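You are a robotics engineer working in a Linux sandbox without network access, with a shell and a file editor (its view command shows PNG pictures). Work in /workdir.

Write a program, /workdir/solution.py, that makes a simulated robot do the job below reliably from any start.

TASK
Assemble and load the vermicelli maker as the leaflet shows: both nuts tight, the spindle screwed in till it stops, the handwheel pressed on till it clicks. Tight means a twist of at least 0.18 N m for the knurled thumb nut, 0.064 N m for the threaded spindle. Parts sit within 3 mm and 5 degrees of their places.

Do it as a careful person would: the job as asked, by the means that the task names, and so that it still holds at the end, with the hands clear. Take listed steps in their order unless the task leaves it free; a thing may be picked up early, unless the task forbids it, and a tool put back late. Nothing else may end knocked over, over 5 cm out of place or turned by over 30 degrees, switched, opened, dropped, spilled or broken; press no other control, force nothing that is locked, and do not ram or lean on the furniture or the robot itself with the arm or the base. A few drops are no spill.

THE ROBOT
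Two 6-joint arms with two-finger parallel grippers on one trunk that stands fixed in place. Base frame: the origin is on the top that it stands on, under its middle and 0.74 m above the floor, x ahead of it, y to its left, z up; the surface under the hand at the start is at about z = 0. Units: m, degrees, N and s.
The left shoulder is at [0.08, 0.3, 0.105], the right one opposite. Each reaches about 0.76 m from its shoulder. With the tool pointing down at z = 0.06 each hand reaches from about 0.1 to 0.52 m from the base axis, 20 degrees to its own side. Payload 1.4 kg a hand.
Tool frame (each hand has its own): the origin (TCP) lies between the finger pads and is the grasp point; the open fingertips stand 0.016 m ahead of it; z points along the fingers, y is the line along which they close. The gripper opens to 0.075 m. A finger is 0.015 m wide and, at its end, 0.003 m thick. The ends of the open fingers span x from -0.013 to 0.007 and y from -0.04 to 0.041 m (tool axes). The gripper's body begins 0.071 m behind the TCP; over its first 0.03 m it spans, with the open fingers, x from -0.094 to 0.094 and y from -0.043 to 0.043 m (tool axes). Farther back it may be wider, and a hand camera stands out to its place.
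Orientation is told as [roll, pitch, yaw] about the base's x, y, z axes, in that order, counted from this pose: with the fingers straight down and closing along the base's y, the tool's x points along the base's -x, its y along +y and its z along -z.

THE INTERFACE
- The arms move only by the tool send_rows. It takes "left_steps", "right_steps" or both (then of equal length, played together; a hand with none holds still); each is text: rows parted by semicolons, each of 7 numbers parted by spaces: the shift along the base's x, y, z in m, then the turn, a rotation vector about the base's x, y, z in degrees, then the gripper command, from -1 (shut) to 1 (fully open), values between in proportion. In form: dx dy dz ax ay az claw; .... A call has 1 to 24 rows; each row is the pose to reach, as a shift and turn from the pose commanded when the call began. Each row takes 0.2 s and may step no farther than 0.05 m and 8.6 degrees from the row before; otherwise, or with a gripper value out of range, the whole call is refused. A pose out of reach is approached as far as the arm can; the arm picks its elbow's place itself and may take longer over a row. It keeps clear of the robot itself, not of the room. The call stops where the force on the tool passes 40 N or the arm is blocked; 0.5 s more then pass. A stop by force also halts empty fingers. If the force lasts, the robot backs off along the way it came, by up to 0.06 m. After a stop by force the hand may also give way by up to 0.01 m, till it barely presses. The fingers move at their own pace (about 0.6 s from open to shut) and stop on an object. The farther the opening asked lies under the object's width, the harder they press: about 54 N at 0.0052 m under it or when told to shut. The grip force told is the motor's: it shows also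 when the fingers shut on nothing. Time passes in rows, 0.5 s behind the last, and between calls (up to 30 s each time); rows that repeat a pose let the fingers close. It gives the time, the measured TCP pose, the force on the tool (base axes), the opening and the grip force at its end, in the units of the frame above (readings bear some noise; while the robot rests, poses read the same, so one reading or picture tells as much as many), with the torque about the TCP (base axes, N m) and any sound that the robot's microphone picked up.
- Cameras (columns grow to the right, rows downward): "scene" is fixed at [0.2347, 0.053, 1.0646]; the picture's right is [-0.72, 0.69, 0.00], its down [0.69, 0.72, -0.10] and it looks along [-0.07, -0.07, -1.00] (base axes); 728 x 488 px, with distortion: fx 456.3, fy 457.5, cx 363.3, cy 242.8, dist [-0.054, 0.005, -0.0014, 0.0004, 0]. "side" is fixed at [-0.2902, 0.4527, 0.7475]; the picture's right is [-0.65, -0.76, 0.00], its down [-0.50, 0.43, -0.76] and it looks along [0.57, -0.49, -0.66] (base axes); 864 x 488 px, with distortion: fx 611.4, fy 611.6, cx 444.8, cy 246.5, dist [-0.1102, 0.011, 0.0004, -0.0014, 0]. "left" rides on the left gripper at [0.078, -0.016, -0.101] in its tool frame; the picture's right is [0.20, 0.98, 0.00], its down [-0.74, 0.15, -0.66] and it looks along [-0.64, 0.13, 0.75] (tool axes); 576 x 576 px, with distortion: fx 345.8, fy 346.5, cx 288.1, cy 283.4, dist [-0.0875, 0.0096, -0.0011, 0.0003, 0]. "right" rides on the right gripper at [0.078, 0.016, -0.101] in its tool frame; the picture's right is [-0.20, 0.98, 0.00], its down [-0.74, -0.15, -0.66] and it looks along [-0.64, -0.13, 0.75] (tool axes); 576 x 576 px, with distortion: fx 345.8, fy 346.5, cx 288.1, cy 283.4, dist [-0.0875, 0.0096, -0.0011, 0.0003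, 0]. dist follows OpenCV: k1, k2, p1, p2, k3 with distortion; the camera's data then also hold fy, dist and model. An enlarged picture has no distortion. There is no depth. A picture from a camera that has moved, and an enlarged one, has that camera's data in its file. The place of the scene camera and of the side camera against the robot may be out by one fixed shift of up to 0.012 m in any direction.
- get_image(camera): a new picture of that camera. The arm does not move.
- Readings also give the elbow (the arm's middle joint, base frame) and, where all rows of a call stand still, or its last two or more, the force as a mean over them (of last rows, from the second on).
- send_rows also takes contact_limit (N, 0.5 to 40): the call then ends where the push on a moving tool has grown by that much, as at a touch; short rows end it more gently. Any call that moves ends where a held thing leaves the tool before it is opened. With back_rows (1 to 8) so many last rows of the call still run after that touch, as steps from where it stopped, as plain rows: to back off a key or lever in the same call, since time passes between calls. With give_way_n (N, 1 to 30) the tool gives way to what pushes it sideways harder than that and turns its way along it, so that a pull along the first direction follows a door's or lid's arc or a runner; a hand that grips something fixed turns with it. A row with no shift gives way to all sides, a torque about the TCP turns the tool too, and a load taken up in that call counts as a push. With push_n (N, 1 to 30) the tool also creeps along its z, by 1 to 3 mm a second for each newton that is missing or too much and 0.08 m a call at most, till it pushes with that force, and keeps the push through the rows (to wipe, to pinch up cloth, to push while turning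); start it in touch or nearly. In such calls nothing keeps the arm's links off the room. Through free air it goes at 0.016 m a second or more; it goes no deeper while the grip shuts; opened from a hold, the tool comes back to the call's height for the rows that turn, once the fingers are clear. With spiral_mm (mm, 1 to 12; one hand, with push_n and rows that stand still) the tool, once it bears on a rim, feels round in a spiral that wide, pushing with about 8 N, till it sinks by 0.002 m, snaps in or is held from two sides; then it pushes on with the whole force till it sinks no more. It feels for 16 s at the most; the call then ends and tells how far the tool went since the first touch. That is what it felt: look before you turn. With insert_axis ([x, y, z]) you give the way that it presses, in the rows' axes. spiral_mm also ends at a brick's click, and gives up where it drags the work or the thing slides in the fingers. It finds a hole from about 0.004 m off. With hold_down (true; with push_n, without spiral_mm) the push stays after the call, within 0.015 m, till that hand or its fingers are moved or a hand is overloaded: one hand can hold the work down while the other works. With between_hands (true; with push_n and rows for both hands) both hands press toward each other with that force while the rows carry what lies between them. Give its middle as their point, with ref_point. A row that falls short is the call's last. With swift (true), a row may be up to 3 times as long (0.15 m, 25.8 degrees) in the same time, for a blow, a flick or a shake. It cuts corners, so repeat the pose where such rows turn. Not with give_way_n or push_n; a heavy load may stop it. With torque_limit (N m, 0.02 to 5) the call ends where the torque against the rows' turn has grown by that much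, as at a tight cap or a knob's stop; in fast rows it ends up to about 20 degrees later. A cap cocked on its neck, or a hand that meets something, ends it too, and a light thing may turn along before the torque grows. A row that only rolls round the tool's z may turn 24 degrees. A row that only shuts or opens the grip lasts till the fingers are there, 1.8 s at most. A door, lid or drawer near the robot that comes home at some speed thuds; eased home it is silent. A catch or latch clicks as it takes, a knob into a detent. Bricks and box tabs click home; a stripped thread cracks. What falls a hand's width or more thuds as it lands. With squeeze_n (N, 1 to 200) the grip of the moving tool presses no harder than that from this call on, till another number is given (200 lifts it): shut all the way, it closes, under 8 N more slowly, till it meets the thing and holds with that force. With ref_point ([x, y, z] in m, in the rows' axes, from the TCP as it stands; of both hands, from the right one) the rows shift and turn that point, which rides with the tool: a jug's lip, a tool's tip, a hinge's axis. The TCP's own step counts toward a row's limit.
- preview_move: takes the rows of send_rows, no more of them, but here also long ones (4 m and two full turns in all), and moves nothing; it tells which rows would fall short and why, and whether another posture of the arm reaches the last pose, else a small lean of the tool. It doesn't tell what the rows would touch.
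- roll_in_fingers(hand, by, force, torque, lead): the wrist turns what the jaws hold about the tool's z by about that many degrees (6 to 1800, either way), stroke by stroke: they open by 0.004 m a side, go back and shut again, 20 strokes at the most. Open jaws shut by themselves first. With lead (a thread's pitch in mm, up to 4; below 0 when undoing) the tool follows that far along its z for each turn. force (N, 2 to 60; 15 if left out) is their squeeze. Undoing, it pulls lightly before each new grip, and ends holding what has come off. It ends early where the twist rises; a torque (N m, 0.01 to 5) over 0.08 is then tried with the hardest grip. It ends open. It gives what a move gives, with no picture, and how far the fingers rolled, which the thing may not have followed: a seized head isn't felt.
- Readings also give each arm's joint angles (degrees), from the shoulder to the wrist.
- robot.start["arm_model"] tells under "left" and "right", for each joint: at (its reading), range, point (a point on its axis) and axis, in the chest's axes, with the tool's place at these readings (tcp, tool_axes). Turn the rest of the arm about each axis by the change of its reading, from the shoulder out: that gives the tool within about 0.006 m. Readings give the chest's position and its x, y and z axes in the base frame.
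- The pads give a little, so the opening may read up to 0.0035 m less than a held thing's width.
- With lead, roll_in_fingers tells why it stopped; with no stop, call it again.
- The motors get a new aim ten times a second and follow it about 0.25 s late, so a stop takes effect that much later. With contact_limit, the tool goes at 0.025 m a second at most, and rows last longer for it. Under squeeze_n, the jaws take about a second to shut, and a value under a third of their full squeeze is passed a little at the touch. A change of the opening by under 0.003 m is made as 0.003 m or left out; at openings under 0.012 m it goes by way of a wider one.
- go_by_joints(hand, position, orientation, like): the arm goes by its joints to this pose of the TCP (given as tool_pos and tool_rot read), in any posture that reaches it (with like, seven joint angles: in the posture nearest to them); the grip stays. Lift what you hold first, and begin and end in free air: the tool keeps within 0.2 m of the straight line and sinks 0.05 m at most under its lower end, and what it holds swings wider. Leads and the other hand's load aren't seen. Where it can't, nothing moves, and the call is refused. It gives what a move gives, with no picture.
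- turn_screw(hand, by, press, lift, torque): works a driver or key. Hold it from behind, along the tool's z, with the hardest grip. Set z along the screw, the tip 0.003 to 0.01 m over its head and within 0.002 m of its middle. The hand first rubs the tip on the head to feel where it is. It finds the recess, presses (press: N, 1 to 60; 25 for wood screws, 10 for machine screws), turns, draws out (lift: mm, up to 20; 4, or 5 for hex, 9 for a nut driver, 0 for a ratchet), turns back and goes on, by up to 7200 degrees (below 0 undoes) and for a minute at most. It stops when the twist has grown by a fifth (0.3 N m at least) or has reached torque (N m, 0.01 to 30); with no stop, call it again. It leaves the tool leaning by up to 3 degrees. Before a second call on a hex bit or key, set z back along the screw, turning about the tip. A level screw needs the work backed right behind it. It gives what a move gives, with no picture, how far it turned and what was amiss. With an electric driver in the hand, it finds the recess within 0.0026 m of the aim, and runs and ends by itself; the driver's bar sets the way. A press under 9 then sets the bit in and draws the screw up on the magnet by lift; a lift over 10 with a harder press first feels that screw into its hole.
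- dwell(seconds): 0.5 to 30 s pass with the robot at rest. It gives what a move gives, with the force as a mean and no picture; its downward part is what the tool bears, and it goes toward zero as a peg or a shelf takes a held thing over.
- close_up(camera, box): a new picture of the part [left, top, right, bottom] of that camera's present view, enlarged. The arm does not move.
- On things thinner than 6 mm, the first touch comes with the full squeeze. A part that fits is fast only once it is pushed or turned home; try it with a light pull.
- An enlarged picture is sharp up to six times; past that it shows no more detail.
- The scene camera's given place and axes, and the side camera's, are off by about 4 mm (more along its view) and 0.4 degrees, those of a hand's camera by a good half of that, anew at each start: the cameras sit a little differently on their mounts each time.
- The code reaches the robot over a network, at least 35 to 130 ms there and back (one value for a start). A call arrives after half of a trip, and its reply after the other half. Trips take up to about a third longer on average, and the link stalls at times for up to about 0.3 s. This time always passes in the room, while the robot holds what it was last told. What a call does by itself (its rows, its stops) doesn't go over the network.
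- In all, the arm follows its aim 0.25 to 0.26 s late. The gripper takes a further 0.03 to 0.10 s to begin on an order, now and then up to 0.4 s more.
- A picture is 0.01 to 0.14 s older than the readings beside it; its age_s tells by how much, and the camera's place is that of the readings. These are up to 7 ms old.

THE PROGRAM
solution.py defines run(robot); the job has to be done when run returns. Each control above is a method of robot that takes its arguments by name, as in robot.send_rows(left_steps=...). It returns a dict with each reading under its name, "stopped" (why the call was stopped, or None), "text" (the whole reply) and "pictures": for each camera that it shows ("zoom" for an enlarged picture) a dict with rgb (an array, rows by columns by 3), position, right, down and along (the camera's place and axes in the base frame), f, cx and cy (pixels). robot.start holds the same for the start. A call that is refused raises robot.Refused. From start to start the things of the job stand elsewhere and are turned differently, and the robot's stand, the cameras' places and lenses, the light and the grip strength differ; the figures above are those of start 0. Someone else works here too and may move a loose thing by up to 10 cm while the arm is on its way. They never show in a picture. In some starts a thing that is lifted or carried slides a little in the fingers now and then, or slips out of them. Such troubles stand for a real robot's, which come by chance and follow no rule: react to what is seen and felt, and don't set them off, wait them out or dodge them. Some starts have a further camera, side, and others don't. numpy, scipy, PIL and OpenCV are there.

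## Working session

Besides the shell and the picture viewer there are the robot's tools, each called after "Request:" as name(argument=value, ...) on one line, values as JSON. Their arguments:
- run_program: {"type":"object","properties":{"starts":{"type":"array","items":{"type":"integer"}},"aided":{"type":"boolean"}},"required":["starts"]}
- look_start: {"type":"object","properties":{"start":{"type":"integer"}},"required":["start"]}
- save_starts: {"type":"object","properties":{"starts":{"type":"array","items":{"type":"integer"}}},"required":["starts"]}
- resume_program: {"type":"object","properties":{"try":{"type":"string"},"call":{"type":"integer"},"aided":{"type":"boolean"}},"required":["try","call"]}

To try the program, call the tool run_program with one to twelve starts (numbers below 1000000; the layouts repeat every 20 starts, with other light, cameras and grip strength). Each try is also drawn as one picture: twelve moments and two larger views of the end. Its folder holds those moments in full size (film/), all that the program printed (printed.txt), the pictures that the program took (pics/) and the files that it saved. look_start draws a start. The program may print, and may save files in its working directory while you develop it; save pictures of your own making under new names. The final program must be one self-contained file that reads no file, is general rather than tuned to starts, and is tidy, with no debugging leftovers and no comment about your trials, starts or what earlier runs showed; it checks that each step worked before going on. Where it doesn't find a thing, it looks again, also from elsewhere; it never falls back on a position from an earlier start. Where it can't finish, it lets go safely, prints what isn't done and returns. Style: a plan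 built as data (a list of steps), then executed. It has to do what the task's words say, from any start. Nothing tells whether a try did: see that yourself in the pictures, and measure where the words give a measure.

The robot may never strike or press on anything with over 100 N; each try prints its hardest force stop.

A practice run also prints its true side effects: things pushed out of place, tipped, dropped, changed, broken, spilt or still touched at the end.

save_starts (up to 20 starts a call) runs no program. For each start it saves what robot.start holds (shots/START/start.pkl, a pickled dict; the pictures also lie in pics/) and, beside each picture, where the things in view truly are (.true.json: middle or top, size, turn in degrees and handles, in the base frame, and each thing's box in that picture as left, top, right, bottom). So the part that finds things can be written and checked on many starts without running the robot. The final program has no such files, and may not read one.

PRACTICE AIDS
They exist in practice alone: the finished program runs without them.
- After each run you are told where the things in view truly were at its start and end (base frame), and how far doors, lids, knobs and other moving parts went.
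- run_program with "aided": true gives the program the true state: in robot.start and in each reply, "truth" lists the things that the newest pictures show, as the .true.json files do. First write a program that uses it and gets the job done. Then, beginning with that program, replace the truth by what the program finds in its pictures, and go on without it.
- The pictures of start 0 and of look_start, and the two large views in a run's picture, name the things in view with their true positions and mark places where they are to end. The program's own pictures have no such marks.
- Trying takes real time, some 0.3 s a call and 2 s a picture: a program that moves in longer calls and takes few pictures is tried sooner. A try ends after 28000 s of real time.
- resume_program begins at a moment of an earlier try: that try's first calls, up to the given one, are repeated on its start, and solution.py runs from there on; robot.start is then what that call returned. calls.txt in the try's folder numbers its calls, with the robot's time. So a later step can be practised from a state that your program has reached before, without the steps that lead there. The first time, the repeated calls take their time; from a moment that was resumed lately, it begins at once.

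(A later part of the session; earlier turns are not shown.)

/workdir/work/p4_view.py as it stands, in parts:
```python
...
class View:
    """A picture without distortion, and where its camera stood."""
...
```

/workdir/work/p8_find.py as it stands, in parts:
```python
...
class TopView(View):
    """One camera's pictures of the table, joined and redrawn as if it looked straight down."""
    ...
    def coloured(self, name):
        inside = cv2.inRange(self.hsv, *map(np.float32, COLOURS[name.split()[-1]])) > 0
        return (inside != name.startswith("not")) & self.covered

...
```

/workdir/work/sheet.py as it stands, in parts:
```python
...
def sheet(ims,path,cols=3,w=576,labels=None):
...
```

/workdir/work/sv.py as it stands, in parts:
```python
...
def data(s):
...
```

```bash
cd /workdir/work; cat p9_job.py; cat dbg.py main1.py build.sh t_det.py sv.py dev.py ed.py
```

```text
# ---------------------------------------------------------------- the job

@dataclass
class Step:
    """One picture of the leaflet. Places are in the stand's frame (m)."""
    part: str
    action: str
    place: tuple
    mouth: float
    onto: str = None
    above_rim: bool = False

    @property
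    def kind(self):
        return self.part.split()[-1]


PLAN = [
    Step("die", "lay", (0, 0, 0.050), mouth=0.056, above_rim=True),
    Step("barrel", "lay", (0, 0, 0.054), mouth=0.068, onto="die"),
    Step("dough", "lay", (0, 0, 0.054), mouth=0.122, onto="barrel", above_rim=True),
    Step("piston", "lay", (0, 0, 0.112), mouth=0.122, onto="barrel"),
    Step("crossbar", "lay", (0, 0, 0.141), mouth=0.163),
    Step("right nut", "screw", (0, -POST / 1000, 0.151), mouth=0.163),
    Step("left nut", "screw", (0, POST / 1000, 0.151), mouth=0.163),
    Step("spindle", "screw", (0, 0, 0.135), mouth=0.157, onto="crossbar"),
    Step("handwheel", "press", (0, 0, 0.215), mouth=0.229, onto="spindle"),
]
HOVER = 0.005


class Worker:
    """Carries out one step with whichever arm suits it; the other arm watches."""

    def __init__(self, cell, step):
        self.cell, self.step = cell, step
        self.kind = step.part.split()[-1]
        self.shape, self.grip = SHAPES[self.kind], GRIPS[self.kind]
        self.arm = self.part = None

    @property
    def centre(self):
        """Where the opening for the part is, in the stand's frame."""
        under = self.cell.mounted.get(self.step.onto)
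        if under is None:
            return np.array([*self.step.place[:2], self.step.mouth])
        axis = under.T[:3, 2] if self.step.onto != "crossbar" else UP
        return under.T[:3, 3] + axis * (self.step.mouth - under.T[2, 3]) / axis[2]

    def opening(self, more):
        return min(max(self.grip.width + more, 0.014), FULL_OPENING)

    # ------------------------------------------------ choosing how to hold it

    def lowest(self, held):
        """How deep the hand may carry the part."""
        if not self.step.above_rim:
            return self.step.place[2]
        tips = apply(inv(held), box_corners((-0.007, 0, 0.016), (0.005, 0, 0.016)))[:, 2].min()
        return max(self.step.place[2], self.step.mouth - tips + 0.0015)

    def placings(self, arm, held):
        """For each turn of the part about its axis: how well the arm can put it in, and the tool's pose over the mouth."""
        obstacles = self.cell.obstacles(arm, without=[self.part], with_arm=False)
        for spin in (0, 180) if self.kind == "crossbar" else range(-180, 180, 10):
            high, low = (self.cell.stand @ pose([*self.centre[:2], z], rot([0, 0, spin])) @ inv(held)
                         for z in (self.step.mouth + HOVER, self.lowest(held)))
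            if not -0.4 < np.dot(-high[:2, 0], unit(high[:2, 3] - arm.chain.base[:2])) + np.hypot(*high[:2, 2]):
                continue
            joints = [arm.reach(T) for T in (shifted(high, 0.012 * UP), low)]
            if all(q is not None for q in joints):
                room = min(arm.clearance(q, obstacles, gap=self.opening(0.008), spacing=6, loaded=False) for q in joints)
                yield min(room, 0.016) + self.comfort(arm, joints), spin, high

    @staticmethod
    def comfort(arm, joints):
        return 0.0002 * min(12, *(arm.chain.margin(q) for q in joints)) - 0.00002 * abs(joints[0][5])

    def pickings(self, arm, lean, sideways):
        """For each way round the lying part: how well the arm can take it, and the tool's pose in the part's frame."""
        obstacles = self.cell.obstacles(arm, without=[self.part], with_arm=False)
        for spin in self.grip.spins:
            hold = self.grip.tool(spin, lean, sideways)
            tool = self.part.T @ hold
            if tool[2, 2] > -0.45:
                continue
            joints = [arm.reach(T) for T in (tool, tool @ pose([0, 0, -0.045]), shifted(tool, 0.035 * UP))]
            if all(q is not None for q in joints):
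                room = min(arm.clearance(q, obstacles, gap=self.opening(0.022)) for q in joints[:2])
                yield min(room, 0.016) + self.comfort(arm, joints) - 0.004 * abs(tool[2, 1]), hold

    def choose_hold(self):
        """The arm and the hold that suit both the picking and the placing."""
        options = []
        for arm in sorted(self.cell.arms, key=lambda a: np.linalg.norm(a.chain.base - self.part.middle)):
            for lean, sideways in itertools.product(self.grip.leans, self.grip.sideways):
                picking = max(self.pickings(arm, lean, sideways), key=lambda o: o[0], default=None)
                placing = picking and max(self.placings(arm, inv(picking[1])), key=lambda o: o[0], default=None)
                if placing:
                    options.append((min(picking[0], placing[0]) + 0.2 * (picking[0] + placing[0]), arm, picking[1]))
                    log('  hold', arm.side, lean, sideways, mm(picking[0]), mm(placing[0])) #dbg
            if options and max(o[0] for o in options) > 0.009:
                break
        if not options:
            raise Trouble(f"no way to take the {self.kind}")
        return max(options, key=lambda o: o[0])[1:]

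    # ------------------------------------------------ picking

    def see_part(self, search):
        """Fit the lying part in a new picture of the working hand."""
        cell, part = self.cell, self.part
        view = self.arm.eye.zoom(around(part.middle, part.radius + search + 0.005))
        blockers = cell.hands(self.arm.eye) + [(t.shape, t.T) for t in cell.loose.values() if t is not part]
        if self.kind == "spindle" and "holder" in cell.fixed:
            shape = Group([(self.shape, np.eye(4)), (SHAPES["holder"], np.eye(4))])
        else:
            shape = self.shape
        prior = stiffness((0.005, 0.005, 0.003), 5.0)
        found = fit(shape, part.T, [view], prior, blockers, search)
        found = fit(shape, found.T, [view], prior, blockers, coarse=2)
        log('  see', self.kind, round(found.score, 2), found.count, dd(found.T, part.T), 'z', mm(found.T[2, 3]), 'tilt', round(tilt(found.T), 1)); keep('see' + self.kind, shape, found.T, [view], blockers) #dbg
        if found.score < 0.4:
            raise Trouble(f"the {self.kind} is not where it was")
        part.T = found.T

    def pick(self):
        cell = self.cell
        self.part = min((t for t in cell.loose.values() if t.kind == self.kind), key=lambda t: tilt(t.T))
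        arm, hold = self.choose_hold()
        self.arm = arm
        cell.park(cell.other(arm))
        arm.grip(self.opening(0.022))
        over = [arm.reach(self.part.T @ hold @ pose([0, 0, -back])) for back in (0.1, 0.08, 0.06, 0.045)]
        arm.travel(next(q for q in over if q is not None))
        self.see_part(0.015)
        arm.glide(self.part.T @ hold @ pose([0, 0, -0.035]))
        self.see_part(0.004)
        tool = self.part.T @ hold
        arm.settle(tool @ pose([0, 0, -0.025]), within=0.002)
        arm.ease(arm.line(tool, 14))
        log('  at grip', dd(arm.T, tool)) #dbg
        arm.held = inv(arm.T) @ self.part.T
        arm.grip(0.0, squeeze_n=self.grip.squeeze)
        arm.follow([arm.aim] * 3)
        log('  gap', mm(arm.gap), arm.reading[arm.side + '_grasp_force'], dd(arm.T, tool)) #dbg
        if not -0.25 * self.grip.width - 0.001 < arm.gap - self.grip.width < 0.004:
            arm.grip(self.opening(0.022))
            arm.glide(tool @ pose([0, 0, -0.04]))
            raise Trouble(f"the fingers missed the {self.kind}")
        arm.load, arm.held = cell.loose.pop(self.part.name), inv(hold)
        arm.follow(arm.line(shifted(tool, self.grip.lift * self.part.T[:3, 2] if self.kind == "spindle" else self.grip.lift * UP), 8))
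        self.see_load()

    def see_load(self):
        """Fit the held part in the picture of its own hand."""
        arm = self.arm
        T = arm.T @ arm.held
        view = arm.eye.zoom(around(apply(T, (self.shape.low + self.shape.high) / 2), self.part.radius + 0.008))
        blockers = self.cell.hands(arm.eye, without=arm.load)
        prior = stiffness((0.003, 0.001, 0.003), (2.0, 8.0, 2.0), arm.T)
        found = fit_in_depth(self.shape, T, [view], prior, blockers, view.eye, (-0.005, 0, 0.005))
        log('  load', self.kind, round(found.score, 2), found.count, dd(inv(arm.T) @ found.T, arm.held), 'gap', mm(arm.gap)); keep('load' + self.kind, self.shape, found.T, [view], blockers) #dbg
        if found.score > 0.4:
            arm.held = inv(arm.T) @ found.T

    # ------------------------------------------------ placing

    def post_watcher(self, joints):
        """Bring the other hand's camera to where it sees the mouth from another side, clear of these postures."""
        cell, arm, watcher = self.cell, self.arm, self.cell.other(self.arm)
        target = apply(cell.stand, self.centre)
        worker = Group([piece for q in joints for piece in arm.body(q)])
        obstacles = Group(cell.things() + [(worker, np.eye(4))])
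        hiding = Group(cell.things() + arm.body(joints[0]))
        wanted = apply(arm.errors.true(joints[0]) @ arm.held, self.shape.edges(UP, 0.008)[0])
        own_ray = apply(arm.errors.true(joints[0]), arm.mount[:3, 3]) - target

        def worth(option):
            q, camera = option
            apart = np.sin(np.radians(angle((camera - target) * (1, 1, 0), own_ray * (1, 1, 0))))
            return (1 - hiding.hides(wanted, camera, 0.001).mean() + 0.6 * apart - np.linalg.norm(camera - target)
                    + 10 * self.comfort(watcher, [q]))

        options = sorted(cell.viewpoints(watcher, target, (0.27, 0.32, 0.37), (20, 32)), key=worth, reverse=True)
        q = next((q for q, _ in options if watcher.clearance(q, obstacles) > 0.03), None)
        if q is None:
            raise Trouble("no place to watch from")
        watcher.grip(FULL_OPENING)
        watcher.travel(q)
        watcher.eye.stand = None

    def sight(self, wide=False):
        """Measure with both hand cameras where the part is in the stand's frame."""
        cell, arm = self.cell, self.arm
        views, eyes = [], (cell.other(arm).eye, arm.eye)
        for eye in eyes:
            if wide:
                view = eye.zoom(cell.stand_corners())
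                found = cell.see_stand(eye, [view], 0.012)
                log('  wide', eye.name, round(found.score, 2), found.count, dd(found.T, cell.stand)); keep('wide' + eye.name, cell.assembly(), found.T, [view], cell.hands(eye)) #dbg
                if found.score < 0.4:
                    raise Trouble("the stand is not where it was")
                eye.stand = found.T
            seen = cell.stand if eye.stand is None else eye.stand
            middle = self.centre + [0, 0, 0.25 * self.shape.high[2]]
            view = eye.zoom(around(apply(seen, middle), max(0.045, self.part.radius + 0.012)))
            found = cell.see_stand(eye, [view], loose=(0.001, 0.15, 0.3))
            log('  near', eye.name, round(found.score, 2), found.count, dd(found.T, seen)); keep('near' + eye.name, cell.assembly(), found.T, [view], cell.hands(eye)) #dbg
            eye.stand = found.T
            view.T = inv(found.T) @ view.T
            views.append(view)
        cell.stand = arm.eye.stand
        back = inv(cell.stand)
        blockers = [(cell.assembly(without=self.part), np.eye(4)), (hand_shape(round(arm.gap * 1000), arm.mirror, False), back @ arm.T)]
        guess = back @ arm.T @ arm.held if arm.load else self.part.T
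        depths = (-0.008, -0.004, 0, 0.004, 0.008) if wide else (0,)
        found = fit_in_depth(self.shape, guess, views, stiffness(0.003, 4.0), blockers, views[1].eye, depths)
        log('  part', round(found.score, 2), found.count, dd(found.T, guess), 'at', mm(found.T[:3, 3] - self.centre), 'tilt', round(tilt(found.T), 1)); keep('part' + self.kind, self.shape, found.T, views, blockers) #dbg
        if arm.load:
            arm.held = inv(arm.T) @ cell.stand @ found.T
        return found

    def tool_for(self, height):
        """The tool's pose that has the held part upright over the mouth, its foot at this height."""
        arm, stand = self.arm, self.cell.stand
        T = levelled(inv(stand) @ arm.T @ arm.held, [*self.centre[:2], height])
        if self.kind == "crossbar":
            T = turned(T, [0, 0, -wrap(heading(T[:3, 0]), 180)])
        return stand @ T @ inv(arm.held)

    def line_up(self, wide):
        """Hover the part just over the mouth, by sight."""
        for attempt in range(3):
            T = self.sight(wide and not attempt).T
            off = np.linalg.norm(T[:2, 3] - self.centre[:2])
            if off < 0.001 and tilt(T) < 1.0 and T[2, 3] < self.step.mouth + HOVER + 0.002:
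                break
            self.arm.settle(self.tool_for(self.step.mouth + HOVER))

    def bring(self, postures=()):
        cell, arm = self.cell, self.arm
        _, _, hover = max(self.placings(arm, arm.held), key=lambda o: o[0])
        q = arm.reach(shifted(hover, 0.008 * UP))
        self.post_watcher([q, *postures])
        arm.travel(q)
        self.line_up(True)

    def lower(self, height, force=0.0):
        arm = self.arm
        goal = self.tool_for(height)
        count = int(np.clip(np.linalg.norm(goal[:3, 3] - arm.T[:3, 3]) / 0.0012, 6, 16))
        arm.ease(arm.pressing(arm.line(goal, count, arm.q), force))
        log('  lowered', dd(arm.T, goal), arm.reading[arm.side + '_ft_force']) #dbg

    def feel(self, radius, force):
        """Rub the part lightly round the mouth, in a spiral out and in again."""
        arm = self.arm
        goal, path = self.tool_for(self.step.mouth - 0.001), [arm.q]
        for share in np.linspace(0, 1, 38):
            offset = radius * np.sin(np.pi * share) * rot([0, 0, 1080 * share])[:, 0]
            path += arm.line(shifted(goal, offset), 1, path[-1])
        arm.ease(arm.pressing(path[1:], force))
        log('  felt', dd(arm.T, goal), arm.reading[arm.side + '_ft_force']) #dbg

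    @property
    def height(self):
        """How high the held part's foot is in the stand's frame, by the arm's readings."""
        return (inv(self.cell.stand) @ self.arm.T @ self.arm.held)[2, 3]

    def let_go(self):
        cell, arm = self.cell, self.arm
        arm.ease([arm.q] * 2, 1.0)
        self.part.T = inv(cell.stand) @ arm.T @ arm.held
        arm.grip(self.opening(0.008))
        arm.load = None
        arm.follow(arm.line(arm.errors.true(arm.aim) @ pose([0, 0, -0.02]), 5))

    def lay(self):
        arm, step = self.arm, self.step
        for attempt in range(4):
            self.lower(step.mouth - 0.004)
            if self.height > step.mouth - 0.003:
                self.feel(0.002 + 0.001 * attempt, 2.0)
            if self.sight().T[2, 3] < step.mouth - 0.002:
                break
            arm.settle(self.tool_for(step.mouth + HOVER))
            self.line_up(False)
        else:
            raise Trouble(f"the {self.kind} does not go in")
        self.lower(self.lowest(arm.held), 0.0 if step.above_rim else 1.5)
        self.sight()
        self.let_go()
        self.part.T[2, 3] = step.place[2]
        self.cell.mounted[step.part] = self.part
        self.part.T = self.sight().T


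class Strokes:
    """Turns a part on its thread, stroke by stroke, with the hand swinging about the thread's axis."""

    def __init__(self, worker):
        self.worker, self.arm, self.cell = worker, worker.arm, worker.cell
        self.open = worker.opening(0.011)
        obstacles = self.cell.obstacles(self.arm, without=[worker.part], with_arm=False)
        options = []
        for lean in worker.grip.turning:
            self.hold, run = worker.grip.tool(0, lean, 0), []
            home = heading(apply(inv(self.cell.stand), self.arm.chain.base) - worker.centre) + 180
            for spin in home + np.arange(-110, 111, 5):
                joints = [self.arm.errors.joints(self.tool(spin, z)) for z in (worker.step.place[2], worker.step.mouth - 0.003)]
                free = all(margin > 5 for _, margin in joints) and self.arm.clearance(
                    joints[0][0], obstacles, gap=self.open, loaded=False) > 0.006
                run = run + [spin] if free else []
                if run:
                    options.append((run[-1] - run[0] - 0.3 * lean, self.hold, run[-1], run[0]))
        if not options or max(o[0] for o in options) < 20:
            raise Trouble(f"no room to turn the {worker.kind}")
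        _, self.hold, self.first, self.last = max(options, key=lambda o: o[0])

    def tool(self, spin, height):
        return self.cell.stand @ pose([*self.worker.centre[:2], height], rot([0, 0, spin])) @ self.hold

    def arc(self, spins, heights, stride):
        """Rows from one turn and height to another."""
        count, rows = int(abs(spins[1] - spins[0]) / stride) + 2, [self.arm.q]
        for spin, height in zip(np.linspace(*spins, count), np.linspace(*heights, count)):
            rows.append(self.arm.errors.joints(self.tool(spin, height), rows[-1])[0])
        return rows[1:]


def raise_arms(cell):
    for arm in cell.arms:
        arm.glide(pose([0.36, arm.chain.base[1], 0.2], leaning(0, 25)))


# ================================================================ development only
import pickle, time, os, sys
np.set_printoptions(precision=4, suppress=True, linewidth=200)
DBG = dict(calls=0, fits=0)
def mm(v): return np.round(np.asarray(v) * 1e3, 1)
def dd(a, b): return np.round(difference(a, b) * [1e3, 1e3, 1e3, 1, 1, 1], 1)
def log(*a): print(f"[{DBG['calls']} {DBG.get('clock',0):.0f}s]", *a, flush=True)
class Counting:
    def __init__(s, robot): s._r = robot; s.start = robot.start; s.Refused = robot.Refused
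    def __getattr__(s, name):
        f = getattr(s._r, name)
        def call(**k):
            DBG['calls'] += 1; t0 = time.time(); r = f(**k); DBG['wall ' + name] = DBG.get('wall ' + name, 0) + time.time() - t0; DBG['n ' + name] = DBG.get('n ' + name, 0) + 1; DBG['clock'] = r.get('clock', DBG.get('clock', 0)); DBG['truth'] = r.get('truth', DBG.get('truth'))
            if name == 'send_rows':
                extra = [l for l in r['text'].split('\n') if l and not l.startswith(('clock', 'left_', 'right_', 'chest', 'left joints', 'right joints'))]
                if extra: log('  robot:', ' | '.join(extra)[:400])
            return r
        return call
def keep(tag, shape, T, views, blockers=(), **more):
    os.makedirs('fits', exist_ok=True); DBG['fits'] += 1
    for k, v in enumerate(views):
        im = v.rgb.copy()
        for u, w in Outline(shape, T, v, blockers, spacing=6).pixels: cv2.circle(im, (int(u * 16), int(w * 16)), 12, (255, 0, 255), -1, cv2.LINE_AA, 4)
        cv2.imwrite(f"fits/{DBG['calls']:04d}_{DBG['fits']:03d}_{tag}_{k}.jpg", im[:, :, ::-1])
    pickle.dump(dict(tag=tag, T=T, views=[dict(rgb=cv2.imencode('.png', v.rgb)[1], T=v.T, f=v.f, centre=v.centre) for v in views], blockers=list(blockers), shape=shape, **more), open(f"fits/{DBG['calls']:04d}_{DBG['fits']:03d}_{tag}.pkl", 'wb'))
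def save(cell, name):
    pickle.dump(dict(stand=cell.stand, mounted={k:(t.name,t.T) for k,t in cell.mounted.items()}, loose={k:(t.name,t.T) for k,t in cell.loose.items()},
        fixed={k:(t.name,t.T,t.shape.__dict__) for k,t in cell.fixed.items()}, scene=cell.scene.T, calls=DBG['calls'],
        arms=[dict(values=a.errors.values, mount=a.mount, aim=a.aim, opening=a.opening, held=a.held, load=a.load and a.load.name, seen=a.eye.stand) for a in cell.arms], start=DBG['start']), open(name+'.pkl','wb'))
def restore(robot, path):
    D=pickle.load(open(path,'rb')); now=robot.start; robot.start=DBG['start']=D['start']; cell=Cell(robot); DBG['calls']=D['calls']
    mk=lambda n,T: Thing(n,SHAPES[n.split()[-1]],T)
    cell.stand=D['stand']; cell.mounted={k:mk(*v) for k,v in D['mounted'].items()}; cell.loose={k:mk(*v) for k,v in D['loose'].items()}; cell.scene.T=D['scene']
    for k,(n,T,d) in D['fixed'].items(): s=Shape(); s.__dict__.update(d); cell.fixed[k]=Thing(n,s,T)
    for a,d in zip(cell.arms,D['arms']):
        a.errors=Errors(a.chain,d['values']); a.mount,a.aim,a.opening,a.held,a.eye.stand=d['mount'],d['aim'],d['opening'],d['held'],d['seen']; a.load=d['load'] and mk(d['load'],np.eye(4))
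    cell.note(robot.dwell(seconds=.5))
    return cell
def quiet(f):
    def run(robot):
        sys.stdout=open('log.txt','w')
        try: f(robot)
        except Exception:
            import traceback; traceback.print_exc(file=sys.stdout); print(traceback.format_exc()[-300:],file=sys.__stdout__)
        finally: print({k: round(v) for k, v in DBG.items() if k[:2] in ('n ', 'wa')}, 'cpu', round(time.process_time())); sys.stdout.flush(); sys.stdout=sys.__stdout__
    return run
#!/bin/bash
# build.sh <main file>: development build
cd /workdir/work
cat p[0-9]_*.py dbg.py main1.py "$1" | sed 's/, blockers=list(blockers), shape=shape//' > ../solution.py
python3 -m py_compile ../solution.py && echo built
from sv import *
import time
NAME={'rack':'spindle board','board':'barrel board','spindle':'threaded spindle','barrel':'press barrel'}
ims=[]; LOG=[]
def log(*a): LOG.append(' '.join(map(str,a)))
import dev; dev.log=log
for s in map(int,sys.argv[1:]) if sys.argv[1:] else STARTS:
    D=data(s); t0=time.time(); tiles=[View(p) for p in D['tiles']]; views=[View(D['whole']['scene'])]+tiles; LOG.clear()
    cell=Cell(type('R',(),{'start':D['start']})()); cell.note(D['reading'])
    def zoom(P):
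        c=P.mean(axis=0); v=max(tiles,key=lambda v:np.min(np.r_[v.project(c)[0][0],v.size-v.project(c)[0][0]])); return v
    cell.scene.zoom=zoom
    S=Survey(cell); S.find_furnishings(TopView(views),cell.scene)
    for v in views: v.T=cell.scene.T
    v=TopView(views); S.study(v,cell.scene); out=[]
    tr=lambda kind:[t for t in D['things'] if t['name'].endswith(NAME.get(kind,kind))]
    off=cell.stand[:3,3]-tr('stand')[0]['centre']; off[2]=0
    for p in [*cell.fixed.values(),*cell.loose.values()]:
        if p.kind not in SHAPES: continue
        m=p.middle-off; t=min(tr(p.kind),key=lambda t:np.linalg.norm(m-t['centre'])); e=np.linalg.norm(m-t['centre'])
        if e>.005 or abs(tilt(p.T)-t['tilt'])>5 or 0<p.score<.7: out.append(f"{p.kind} {p.score:.2f} e{np.rint(mm(m-t['centre'])).astype(int).tolist()} t{tilt(p.T):.0f}/{t['tilt']}")
    print(s,round(time.time()-t0),'s',len(cell.fixed),'missing',S.missing(),'n',len(LOG),' | '.join(out))
    if len(sys.argv)>1: print('\n'.join(LOG))
    ims.append(draw(v,[(t.shape,t.T) for t in [*cell.fixed.values(),*cell.loose.values()] if t.kind in SHAPES]))
sheet(ims[:6],'a.png',2,1000)
from dev import *
def un(p): return dict(p,rgb=cv2.imdecode(p['rgb'],1))
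def data(s):
    D=load(glob.glob(f'/workdir/runs/*_start{s}/tuck.pkl')[0])
    D['tiles']=[un(p) for p in D['tiles']]; D['whole']={n:un(p) for n,p in D['whole'].items()}; D['start']['pictures']={n:un(p) for n,p in D['start']['pictures'].items()}
    t=D['truth'][0]; D['things']=t['things'] if isinstance(t,dict) else t
    seen={t['name'] for t in D['things']}
    for f in glob.glob(f'/workdir/shots/{s%20}/pics/*.true.json'):
        for t in json.load(open(f))['things']:
            if t['name'] not in seen: seen.add(t['name']); D['things'].append(t)
    return D
STARTS=[21,22,23,28,29,30,33,35,36,39]
import glob,pickle,json,sys
for f in sorted(glob.glob('/workdir/work/p[0-9]_*.py')):
    exec(compile(open(f).read(),f,'exec'))
from sheet import sheet
np.set_printoptions(precision=4,suppress=True,linewidth=170)
def load(p): return pickle.load(open(p,'rb'))
def draw(view,items,blockers=(),img=None):
    im=view.rgb.copy() if img is None else img
    for k,(sh,T) in enumerate(items):
        o=Outline(sh,T,view,blockers,spacing=5)
        for u,v in o.pixels: cv2.circle(im,(int(u*16),int(v*16)),12,[(255,0,255),(0,255,255),(255,0,0),(0,255,0)][k%4],-1,cv2.LINE_AA,4)
    return im
def fit_dims(make,dims,free,items,iters=6,strides=(3,2,2,1,1,1),sig=2.0):
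    """items: list of [T, views, prior, blockers]"""
    dims=dict(dims); d0=dict(dims)
    for it,stride in enumerate(strides):
        n=len(free); A=np.eye(n)/sig**2; b=-np.array([dims[k]-d0[k] for k in free])/sig**2
        sh=make(**dims); sc=[]
        for item in items:
            T,views,prior,bl=item
            F=fit(sh,T,views,prior,bl,coarse=stride); item[0]=T=F.T; sc.append(round(F.score,2))
            Js=[];offs=[];cl=[]
            for v in views:
                o=Outline(sh,T,v,bl)
                if not len(o.pixels): continue
                off,c=o.match(4,float(stride))
                eye=apply(inv(T),v.eye); st=max(7*np.linalg.norm(eye)/v.f,0.0008)
                P0=sh.edges(eye,st)[0]; cols=[]
                for k in free:
                    for e in (1e-4,-1e-4):
                        P1=make(**{**dims,k:dims[k]+e}).edges(eye,st)[0]
                        if len(P1)==len(P0): break
                    dP=((P1-P0)/e)[o.index]@T[:3,:3].T
                    cols.append(np.sum(dP*o.jacobian[:,:3],1))
                Js.append(np.c_[np.array(cols).T,o.jacobian]); offs.append(off); cl.append(c)
            J=np.vstack(Js); off=np.hstack(offs); w=np.hstack(cl)/(1+(off/(2.5*stride))**2)**2/4
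            Hh=J.T@(w[:,None]*J); g=J.T@(w*off); Hp=np.linalg.inv(Hh[n:,n:]+prior)
            A+=Hh[:n,:n]-Hh[:n,n:]@Hp@Hh[n:,:n]; b+=g[:n]-Hh[:n,n:]@Hp@g[n:]
        s=np.linalg.solve(A,b)
        for k,x in zip(free,s): dims[k]+=x
    sd=np.sqrt(np.diag(np.linalg.inv(A)))
    print({k:f'{dims[k]:.2f}+-{e:.2f}' for k,e in zip(free,sd)},sc)
    return dims
class U(pickle.Unpickler):
    def find_class(s,m,n):
        if n in globals() and (m.startswith('<run') or m=='__main__'): return globals()[n]
        return super().find_class(m,n)
def load(p): return U(open(p,'rb')).load()
def views_of(D):
    out=[]
    for v in D['views']:
        T=v['T']; out.append(View(dict(rgb=cv2.imdecode(v['rgb'],1),f=v['f'],cx=v['centre'][0],cy=v['centre'][1]),T))
    return out
def mm(v): return np.round(np.asarray(v) * 1e3, 1)
def dd(a, b): return np.round(difference(a, b) * [1e3, 1e3, 1e3, 1, 1, 1], 1)
def show(pattern,path='a.png',cols=3,w=450,last=12):
    fs=sorted(glob.glob(pattern))[-last:]
    sheet([cv2.imread(f)[:,:,::-1] for f in fs],path,cols,w,[f.split('/')[-1][:-4] for f in fs])
def log(*a): print(*a)
def keep(*a,**k): pass
DBG={}
exec(open('/workdir/work/main1.py').read())
def offline(path):
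    D=load(path)
    class R:
        start=D['start']
        def dwell(s,**k): return s.start
    return restore(R(),path)
def sub(f,a,b,n=1):
    s=open(f).read(); assert s.count(a)>=1,(f,a); open(f,'w').write(s.replace(a,b,n))
def cut(f,a,b,new):
    s=open(f).read(); i=s.index(a); j=s.index(b,i+1) if b else len(s); open(f,'w').write(s[:i]+new+s[j:])
```

```bash
cd /workdir/work; cat m_nut.py m_sp.py m_b.py m_sv.py mock.py; cat all.txt | head -60
```

```text
def tr(n):
    t=DBG['truth']; t=t['things'] if isinstance(t,dict) else t
    return [(x['centre'],x['yaw']) for x in t if x['name'].endswith(n) and x['centre'][2]>.07]
def tell(w,tag):
    arm=w.arm; T=inv(w.cell.stand)@arm.T@arm.held
    log(tag,'foot',mm(T[:3,3]-w.centre),'spin',round(heading(T[:3,0]),1),'F',arm.reading[arm.side+'_ft_force'],'M',arm.reading[arm.side+'_moment'],'gap',mm(arm.gap),arm.reading[arm.side+'_grasp_force'],tr(w.kind),tr('stand'))
def spin_of(w): return heading((inv(w.cell.stand)@w.arm.T@w.arm.held)[:3,0])
def twist(w,tau):
    arm=w.arm; c=arm.chain.bearing(arm.q,np.zeros(3),np.zeros(3),-tau*UP)
    arm.ease(list(np.linspace(arm.aim,c,4)[1:]),1.0); tell(w,f'twist {tau}')
@quiet
def run(robot):
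    robot=Counting(robot); cell=restore(robot,'/workdir/runs/015_start6/end.pkl'); step=PLAN[5]
    for k in ('barrel','dough','piston'): del cell.mounted[k]
    w=Worker(cell,step); w.pick(); arm=w.arm; S=Strokes(w); log('strokes',S.first,S.last,angle(S.hold[:3,2],-UP))
    w.bring(S.arc((S.first,S.last),(.155,.155),30))
    w.lower(step.mouth-.004,1.0); tell(w,'lowered'); z=w.sight().T[2,3]
    if z>step.mouth-.0035: w.feel(.002,2.0); z=w.sight().T[2,3]
    arm.ease(arm.pressing([arm.q]*2,-2.0)); tell(w,'pull'); arm.ease([arm.q]*2,1.0)
    arm.grip(S.open); arm.load=None; s=S.last+np.clip(wrap(heading(-(inv(cell.stand)@arm.T)[:3,0])-S.last),0,S.first-S.last)
    arm.glide(S.tool(s,z)); arm.held=inv(S.hold); tell(w,'leaned')
    for k in range(22):
        z1=max(z-.00125*(S.first-S.last)/360,.151)
        back=S.arc((s,S.first),(z,z),16); fwd=S.arc((S.first,S.last),(z,z1),16)
        path=[back[0]]+back[1:]+[back[-1]]*2+fwd[1:]
        arm.follow(path,openings=[S.open]*(len(back)+1)+[0.0]*len(fwd),swift=True,squeeze_n=10); s=S.last; z=z1
        cell.scene.zoom(around(apply(cell.stand,w.centre),.1)); tell(w,f'stroke {k} z {mm(z)}')
        if k%6==5:
            arm.load=w.part; z=w.sight().T[2,3]; arm.load=None; arm.held=inv(S.hold)
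        if z<=.151 and abs(arm.reading[arm.side+'_moment'][2])>.12: break
    arm.grip(S.open); s=(S.first+S.last)/2; arm.follow(S.arc((S.last,s),(z,z),7)); arm.grip(0.0,squeeze_n=200); tell(w,'gripped')
    for tau in (.1,.2,.3,.3,0,-.1,-.2,0,.3,.4,.5,.6,.8,1.0,1.3,0):
        twist(w,tau); cell.scene.zoom(around(apply(cell.stand,w.centre),.1)); log('     ',tr('nut'),tr('stand'))
    save(cell,'end')
def tr(n):
    t=DBG['truth']; t=t['things'] if isinstance(t,dict) else t
    return [(x['centre'],x['yaw']) for x in t if x['name'].endswith(n) and x['centre'][2]>.07]
def tell(w,tag):
    arm=w.arm; T=inv(w.cell.stand)@arm.T@arm.held
    log(tag,'foot',mm(T[:3,3]-w.centre),'spin',round(heading(T[:3,0]),1),'F',arm.reading[arm.side+'_ft_force'],'M',arm.reading[arm.side+'_moment'],'gap',mm(arm.gap),arm.reading[arm.side+'_grasp_force'],tr(w.kind),tr('stand'))
def spin_of(w): return heading((inv(w.cell.stand)@w.arm.T@w.arm.held)[:3,0])
def twist(w,tau):
    arm=w.arm; c=arm.chain.bearing(arm.q,np.zeros(3),np.zeros(3),-tau*UP)
    arm.ease(list(np.linspace(arm.aim,c,4)[1:]),1.0); tell(w,f'twist {tau}')

def look(w): w.cell.scene.zoom(around(apply(w.cell.stand,w.centre),.1))
def tighten(w,S,z,tau):
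    arm=w.arm; s=spin_of(w); s=S.last+wrap(s-S.last)
    ok=arm.run(S.arc((s,s-22),(z,z),1.0),torque_limit=tau); look(w); tell(w,f'limit {tau} {ok}')
@quiet
def run(robot):
    robot=Counting(robot); cell=restore(robot,'/workdir/runs/015_start6/end.pkl'); step=PLAN[7]
    for k in ('barrel','dough','piston'): del cell.mounted[k]
    w=Worker(cell,step); w.pick(); arm=w.arm; S=Strokes(w); log('strokes',S.first,S.last,angle(S.hold[:3,2],-UP))
    w.bring(S.arc((S.first,S.last),(.145,.145),30))
    w.lower(step.mouth-.005,1.0); tell(w,'lowered'); z=w.sight().T[2,3]
    w.feel(.002,2.0); z=w.sight().T[2,3]
    arm.ease(arm.pressing([arm.q]*2,-3.0)); tell(w,'pull'); arm.ease([arm.q]*2,1.0)
    arm.grip(S.open); arm.load=None; s=S.last+np.clip(wrap(heading(-(inv(cell.stand)@arm.T)[:3,0])-S.last),0,S.first-S.last)
    arm.glide(S.tool(s,z)); arm.held=inv(S.hold); tell(w,'leaned'); pitch=.003; last=None
    for k in range(30):
        z1=z-pitch*(S.first-S.last)/360
        back=S.arc((s,S.first),(z,z),21); fwd=S.arc((S.first,S.last),(z,z1),21)
        path=[back[0]]+back[1:]+[back[-1]]*2+fwd[1:]
        arm.follow(path,openings=[S.open]*(len(back)+1)+[0.0]*len(fwd),swift=True,squeeze_n=8); s=S.last; z=z1
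        look(w); tell(w,f'stroke {k} z {mm(z)}'); now=tr('spindle')
        z=now[0][0][2]-.047
        if k%6==1: arm.load=w.part; w.sight(); arm.load=None; arm.held=inv(S.hold)
        if last and abs(wrap(now[0][1]-last))<10: break
        last=now[0][1]
    arm.grip(S.open); s=S.first-10; arm.follow(S.arc((S.last,s),(z,z),7)); arm.grip(0.0,squeeze_n=200); tell(w,'gripped')
    for tau in (.06,.1,.15): tighten(w,S,z,tau); arm.ease([arm.q]*2,1.0)
    arm.load=w.part; w.sight(); w.let_go(); cell.mounted['spindle']=w.part; w.part.T=w.sight().T; save(cell,'spindle')
    step=PLAN[8]; step.mouth=w.part.T[2,3]+.094; step.place=(0,0,step.mouth-.014)
    w=Worker(cell,step); w.pick(); arm=w.arm; w.bring(); w.lower(step.mouth-.005,1.0); tell(w,'lowered'); w.sight()
    w.feel(.002,2.0); w.sight()
    for F in (5,10,15,20,27,35,45):
        goal=arm.line(w.tool_for(w.height),1,arm.q)[0]; c=arm.pressing([goal],F)[0]
        ok=arm.run(arm.trembling(list(np.linspace(arm.aim,c,8)[1:])+[c]*4,1.0,.6)); look(w); tell(w,f'press {F} {ok}')
        if 'click' in arm.reading['text'] or not ok: break
    w.sight(); save(cell,'end')
def attempt(cell,step,action):
    save(cell,'before_'+step.part.replace(' ','_')); log('STEP',step.part)
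    for k in range(4):
        w=Worker(cell,step)
        try:
            w.pick(); w.bring(); save(cell,'hover_'+step.part.replace(' ','_')); action(w); return w
        except Trouble as t:
            log('TROUBLE',t)
            if 'left the tool' not in str(t) and 'not where' not in str(t): raise
            w.arm.load=None; w.arm.grip(FULL_OPENING); survey(cell)
@quiet
def run(robot):
    robot=Counting(robot); cell=restore(robot,'/workdir/runs/010_start6/before_die.pkl')
    for step in PLAN[:5]: attempt(cell,step,Worker.lay)
    save(cell,'end'); log('end')
def tiles(cell, tag):
    eye=cell.scene; size=eye.first.size; out=[]
    grid=np.array([(x,y,0) for x in np.linspace(.03,.62,12) for y in np.linspace(-.52,.56,20)]); px=eye.first.project(grid)[0]
    for i in range(3):
        for j in range(3):
            lo=size*np.array([i,j])/3; hi=lo+size/3
            if np.all((px>lo)&(px<hi),axis=1).any():
                lo=np.clip(lo-size/30,0,size-size*.4)
                p=cell.robot.close_up(camera='scene',box=[int(v) for v in (*lo,*(lo+size*.4))])['pictures']['zoom']; out.append(p)
    whole={n:cell.robot.get_image(camera=n) for n in ('scene','left','right')}
    pack=lambda p: dict(p,rgb=cv2.imencode('.png',np.ascontiguousarray(p['rgb']))[1])
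    pickle.dump(dict(tiles=[pack(p) for p in out],whole={n:pack(r['pictures'][n]) for n,r in whole.items()},truth=[r.get('truth') for r in whole.values()],reading={k:v for k,v in cell.arms[0].reading.items() if k!='pictures'},start={**cell.robot.start,'pictures':{n:pack(p) for n,p in cell.robot.start['pictures'].items()}}),open(tag+'.pkl','wb'))
@quiet
def run(robot):
    robot=Counting(robot); DBG['start']=robot.start; cell=Cell(robot)
    for a in cell.arms:
        a.glide(turned(shifted(a.T,[0,0,.07]),[0,-20,0]))
        a.follow(a.paced([a.aim,np.array([0,-60,110,80,90,0.])],.9))
    tiles(cell,'tuck')
"""Kinematic stand-in for smoke tests: python3 mock.py START (uses ../solution.py)."""
import sys,pickle,json,glob,os,time,numpy as np
def main(start):
    os.makedirs('/tmp/mock',exist_ok=True); os.chdir('/tmp/mock')
    G={'__name__':'__main__'}; exec(compile(open('/workdir/solution.py').read(),'solution.py','exec'),G)
    globals().update({k:G[k] for k in 'pose rot rotvec turned shifted Rotation TOOL_DOWN Fit difference UP'.split()})
    st=pickle.load(open(f'/workdir/shots/{start}/start.pkl','rb')); things={}
    for f in glob.glob(f'/workdir/shots/{start}/pics/*.true.json'):
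        for t in json.load(open(f))['things']: things[t['name'],tuple(t['centre'])]=t
    things=list(things.values())
    class R:
        class Refused(Exception): pass
        def __init__(s):
            s.start=st; s.r={k:v for k,v in st.items() if k!='pictures'}; s.t=0
            s.T={h:pose(st[h+'_tool_pos'],Rotation.from_euler('xyz',st[h+'_tool_rot'],degrees=True).as_matrix()@TOOL_DOWN) for h in('left','right')}
            s.ch={h:G['Chain'](st,h) for h in s.T}
        def send_rows(s,**k):
            for h in s.T:
                if h+'_steps' not in k: continue
                rows=np.array([r.split() for r in k[h+'_steps'].split(';')],float); assert len(rows)<=24 and abs(rows[:,6]).max()<=1.00001
                T0=P=s.T[h]
                for r in rows:
                    T=turned(shifted(T0,r[:3]),r[3:6]); d=difference(T,P); P=T; s.t+=.2
                    assert np.linalg.norm(d[:3])<=.05 and np.linalg.norm(d[3:])<=8.6,d
                s.T[h]=T; s.r[h+'_tool_pos']=list(T[:3,3]); s.r[h+'_tool_rot']=list(Rotation.from_matrix(T[:3,:3]@TOOL_DOWN).as_euler('xyz',degrees=True))
                q=s.ch[h].solve(T)[0]; s.r[h+'_joint angles']=[q[0],q[1],0,*q[2:]]
                w=sys._getframe(); width=0
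                while w:
                    if type(w.f_locals.get('self')).__name__=='Worker': width=w.f_locals['self'].grip.width
                    w=w.f_back
                s.r[h+'_finger_gap']=max((rows[-1,6]+1)/2*.075,width)
            s.t+=.5; return dict(s.r,text='',stopped=None,clock=s.t)
        def dwell(s,**k): return dict(s.r,text='',stopped=None)
        def get_image(s,camera): return dict(pictures={camera:dict(st['pictures'][camera],dist=None)},truth=things)
        def close_up(s,camera,box): return dict(pictures={'zoom':dict(st['pictures'][camera],dist=None)},truth=things)
    G['fit']=lambda shape,guess,*a,**k: Fit(guess,.9,100,np.eye(6))
    G['keep']=lambda *a,**k: None
    def identify(kind,view,point,blockers):
        t=min(things,key=lambda t:np.linalg.norm(np.array(t['centre'])-point)+(not t['name'].endswith(kind))); sh=G['SHAPES'][kind]
        b=min((b for b in things if b['name'] in('barrel board','spindle board')),key=lambda b:np.linalg.norm(np.array(b['centre'])-point)); o=(point-b['centre'])[:2]/[.13,.1125]
        out=np.array([np.sign(o[0]),0,0]) if abs(o[0])>abs(o[1]) else np.array([0,np.sign(o[1]),0])
        Rm=rot([0,0,t['yaw']-90]) if kind=='crossbar' else rot([0,0,t['yaw']])@rot([0,90,0]) if t['tilt']>80 else rot(np.cross(UP,out)*t['tilt'])
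        return Fit(pose(point-Rm@((sh.low+sh.high)/2),Rm),.9,100,None)
    G['identify']=identify
    r=R(); t=time.time(); G['run'](r); print('sim time',round(r.t),'cpu',round(time.time()-t))
if __name__=='__main__': main(int(sys.argv[1]))
== start 0 [0.2347, 0.053, 1.0646] [-0.2902, 0.4527, 0.7475]
   barrel board [0.275, 0.115, 0.004] [0.225, 0.26, 0.008] -90.0 0
   brass noodle die [0.139, 0.166, 0.016] [0.057, 0.057, 0.018] 49.0 15
   knurled thumb nut [0.176, -0.351, 0.016] [0.028, 0.028, 0.016] -153.0 0
   knurled thumb nut [0.379, -0.375, 0.016] [0.028, 0.028, 0.016] 40.0 0
   pink napkin [0.333, 0.348, 0.019] None None None
   press barrel [0.401, 0.183, 0.042] [0.05, 0.05, 0.068] 113.0 0
   press crossbar [0.373, -0.268, 0.022] [0.15, 0.028, 0.016] 59.0 6
   press handwheel [0.26, -0.267, 0.021] [0.084, 0.084, 0.026] -90.0 0
   press piston [0.385, 0.047, 0.02] [0.043, 0.043, 0.023] 135.0 0
   roll of rice dough [0.308, 0.203, 0.037] [0.042, 0.042, 0.058] 88.0 0
   spindle board [0.275, -0.325, 0.019] [0.225, 0.26, 0.038] -90.0 0
   threaded spindle [0.27, -0.4, 0.055] [0.026, 0.026, 0.094] -90.0 0
   vermicelli maker leaflet [0.538, -0.105, 0.133] [0.42, 0.193, 0.265] -90.0 0
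   vermicelli maker stand [0.21, -0.105, 0.082] [0.17, 0.12, 0.163] -90.0 0
   yellow t-shirt [0.341, -0.567, 0.032] None None None
== start 1 [0.0345, -0.0215, 1.0471] [1.3842, -0.1999, 1.3936]
   barrel board [0.325, 0.165, 0.004] [0.225, 0.26, 0.008] -90.0 0
   brass noodle die [0.378, 0.289, 0.015] [0.057, 0.057, 0.018] 175.0 12
   knurled thumb nut [0.2, -0.177, 0.016] [0.028, 0.028, 0.016] -38.0 0
   knurled thumb nut [0.462, -0.177, 0.012] [0.028, 0.028, 0.016] 146.0 52
   lower tier board [0.525, 0.365, -0.191] [0.225, 0.26, 0.008] -90.0 0
   pink napkin [0.383, 0.398, 0.019] None None None
   press barrel [0.262, 0.125, 0.042] [0.05, 0.05, 0.068] -164.0 0
   press crossbar [0.427, -0.376, 0.016] [0.15, 0.028, 0.016] -178.0 0
   press handwheel [0.324, -0.218, 0.021] [0.084, 0.084, 0.026] 46.0 0
   press piston [0.33, 0.095, 0.02] [0.043, 0.043, 0.023] -175.0 0
   roll of rice dough [0.519, 0.248, 0.021] [0.042, 0.042, 0.058] 83.0 90
   spindle board [0.325, -0.275, 0.019] [0.225, 0.26, 0.038] -90.0 0
   threaded spindle [0.32, -0.35, 0.055] [0.026, 0.026, 0.094] -90.0 0
   vermicelli maker leaflet [0.588, -0.055, 0.133] [0.42, 0.193, 0.265] -90.0 0
   vermicelli maker stand [0.26, -0.055, 0.082] [0.17, 0.12, 0.163] -90.0 0
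   yellow t-shirt [0.391, -0.517, 0.032] None None None
== start 2 [0.074, 0.2055, 1.0308] [-0.2698, -0.7681, 1.0737]
   barrel board [0.375, 0.115, 0.004] [0.225, 0.26, 0.008] -90.0 0
   brass noodle die [0.28, 0.064, 0.017] [0.057, 0.057, 0.018] -122.0 0
   knurled thumb nut [0.272, -0.232, 0.016] [0.028, 0.028, 0.016] -9.0 0
   knurled thumb nut [0.284, -0.447, 0.009] [0.028, 0.028, 0.016] 25.0 10
   pink napkin [0.433, 0.349, 0.02] None None None
   press barrel [0.262, 0.239, 0.039] [0.05, 0.05, 0.068] 67.0 14
   press crossbar [0.465, -0.325, 0.024] [0.15, 0.028, 0.016] -90.0 0
   press handwheel [0.36, -0.267, 0.021] [0.084, 0.084, 0.026] -90.0 0
   press piston [0.354, 0.157, 0.02] [0.043, 0.043, 0.023] 12.0 0
   roll of rice dough [0.518, 0.301, 0.021] [0.042, 0.042, 0.058] -6.0 89
   spindle board [0.375, -0.325, 0.019] [0.225, 0.26, 0.038] -90.0 0
   threaded spindle [0.37, -0.4, 0.055] [0.026, 0.026, 0.094] -90.0 0
   vermicelli maker leaflet [0.628, -0.048, 0.133] [0.42, 0.193, 0.265] -88.0 0
   vermicelli maker stand [0.31, -0.105, 0.082] [0.17, 0.12, 0.163] -90.0 0
   yellow t-shirt [0.441, -0.567, 0.032] None None None
== start 3 [0.2606, 0.0986, 1.0215] [-0.0041, -0.4441, 0.8705]
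   barrel board [0.375, 0.163, 0.004] [0.225, 0.26, 0.008] -91.0 0
   brass noodle die [0.344, 0.108, 0.017] [0.057, 0.057, 0.018] -27.0 0
   knurled thumb nut [0.316, -0.372, 0.016] [0.028, 0.028, 0.016] 153.0 0
   knurled thumb nut [0.422, -0.317, 0.016] [0.028, 0.028, 0.016] -98.0 0
   pink napkin [0.433, 0.398, 0.019] None None None
   press barrel [0.225, 0.245, 0.038] [0.05, 0.05, 0.068] 2.0 12
   press crossbar [0.465, -0.275, 0.024] [0.15, 0.028, 0.016] -90.0 0
   press handwheel [0.382, -0.232, 0.021] [0.084, 0.084, 0.026] 116.0 0
   press piston [0.494, 0.036, 0.016] [0.043, 0.043, 0.023] -50.0 15
   roll of rice dough [0.48, 0.273, 0.037] [0.042, 0.042, 0.058] -100.0 0
```

View /workdir/start0/pics/000_side.png

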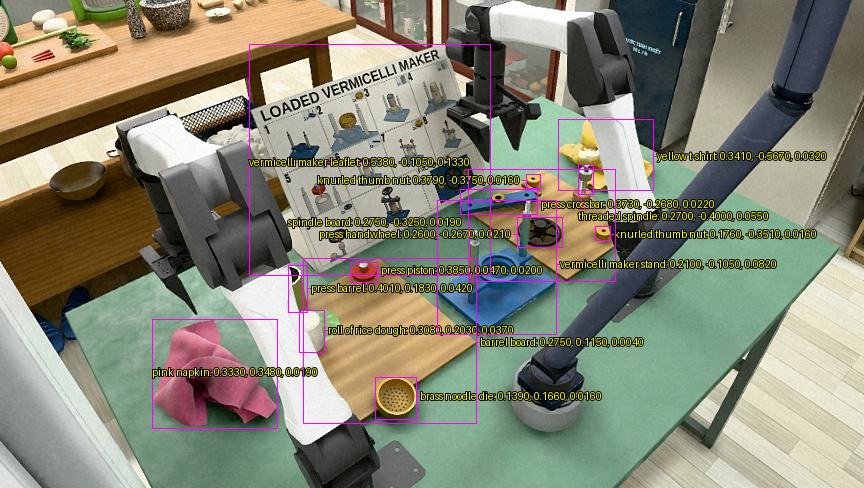

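```bash
cd /workdir/work; cat > t_x.py <<'E'
from sv import *
ims=[]
for s in (21,22):
    D=data(s); tiles=[View(p) for p in D['tiles']]; views=[View(D['whole']['scene'])]+tiles
    top=TopView(views); ims+= [top.rgb, np.dstack([255*top.coloured('green')]*3).astype(np.uint8)]
sheet(ims,'a.png',2,900)
E
python3 t_x.py; grep -h leaflet all.txt | cut -c29-; grep -h "maker stand" all.txt | cut -c27-50 | tr '\n' ' '
```

```text
[0.538, -0.105, 0.133] [0.42, 0.193, 0.265] -90.0 0
[0.588, -0.055, 0.133] [0.42, 0.193, 0.265] -90.0 0
[0.628, -0.048, 0.133] [0.42, 0.193, 0.265] -88.0 0
[0.638, -0.055, 0.133] [0.42, 0.193, 0.265] -90.0 0
[0.579, -0.084, 0.133] [0.42, 0.193, 0.265] -91.0 0
[0.638, -0.105, 0.133] [0.42, 0.193, 0.265] -90.0 0
[0.521, -0.126, 0.133] [0.42, 0.193, 0.265] -89.0 0
[0.626, 0.021, 0.133] [0.42, 0.193, 0.265] -92.0 0
[0.636, 0.079, 0.133] [0.42, 0.193, 0.265] -90.0 0
[0.625, 0.058, 0.133] [0.42, 0.193, 0.265] -91.0 0
[0.633, -0.124, 0.133] [0.42, 0.193, 0.265] -90.0 0
[0.624, -0.133, 0.133] [0.42, 0.193, 0.265] -91.0 0
[0.53, -0.076, 0.133] [0.42, 0.193, 0.265] -88.0 0
[0.638, -0.005, 0.133] [0.42, 0.193, 0.265] -90.0 0
[0.588, -0.105, 0.133] [0.42, 0.193, 0.265] -90.0 0
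[0.625, 0.008, 0.133] [0.42, 0.193, 0.265] -91.0 0
[0.638, -0.005, 0.133] [0.42, 0.193, 0.265] -90.0 0
[0.638, -0.055, 0.133] [0.42, 0.193, 0.265] -90.0 0
[0.577, 0.013, 0.133] [0.42, 0.193, 0.265] -92.0 0
[0.626, 0.06, 0.133] [0.42, 0.193, 0.265] -91.0 0
[0.21, -0.105, 0.082] [0 [0.26, -0.055, 0.082] [0 [0.31, -0.105, 0.082] [0 [0.31, -0.055, 0.082] [0 [0.26, -0.055, 0.082] [0 [0.31, -0.105, 0.082] [0 [0.21, -0.055, 0.082] [0 [0.31, -0.005, 0.082] [0 [0.31, 0.045, 0.082] [0. [0.31, 0.045, 0.082] [0. [0.31, -0.105, 0.082] [0 [0.31, -0.105, 0.082] [0 [0.21, -0.055, 0.082] [0 [0.31, -0.005, 0.082] [0 [0.26, -0.105, 0.082] [0 [0.31, -0.005, 0.082] [0 [0.31, -0.005, 0.082] [0 [0.31, -0.055, 0.082] [0 [0.26, -0.005, 0.082] [0 [0.31, 0.045, 0.082] [0. 
```

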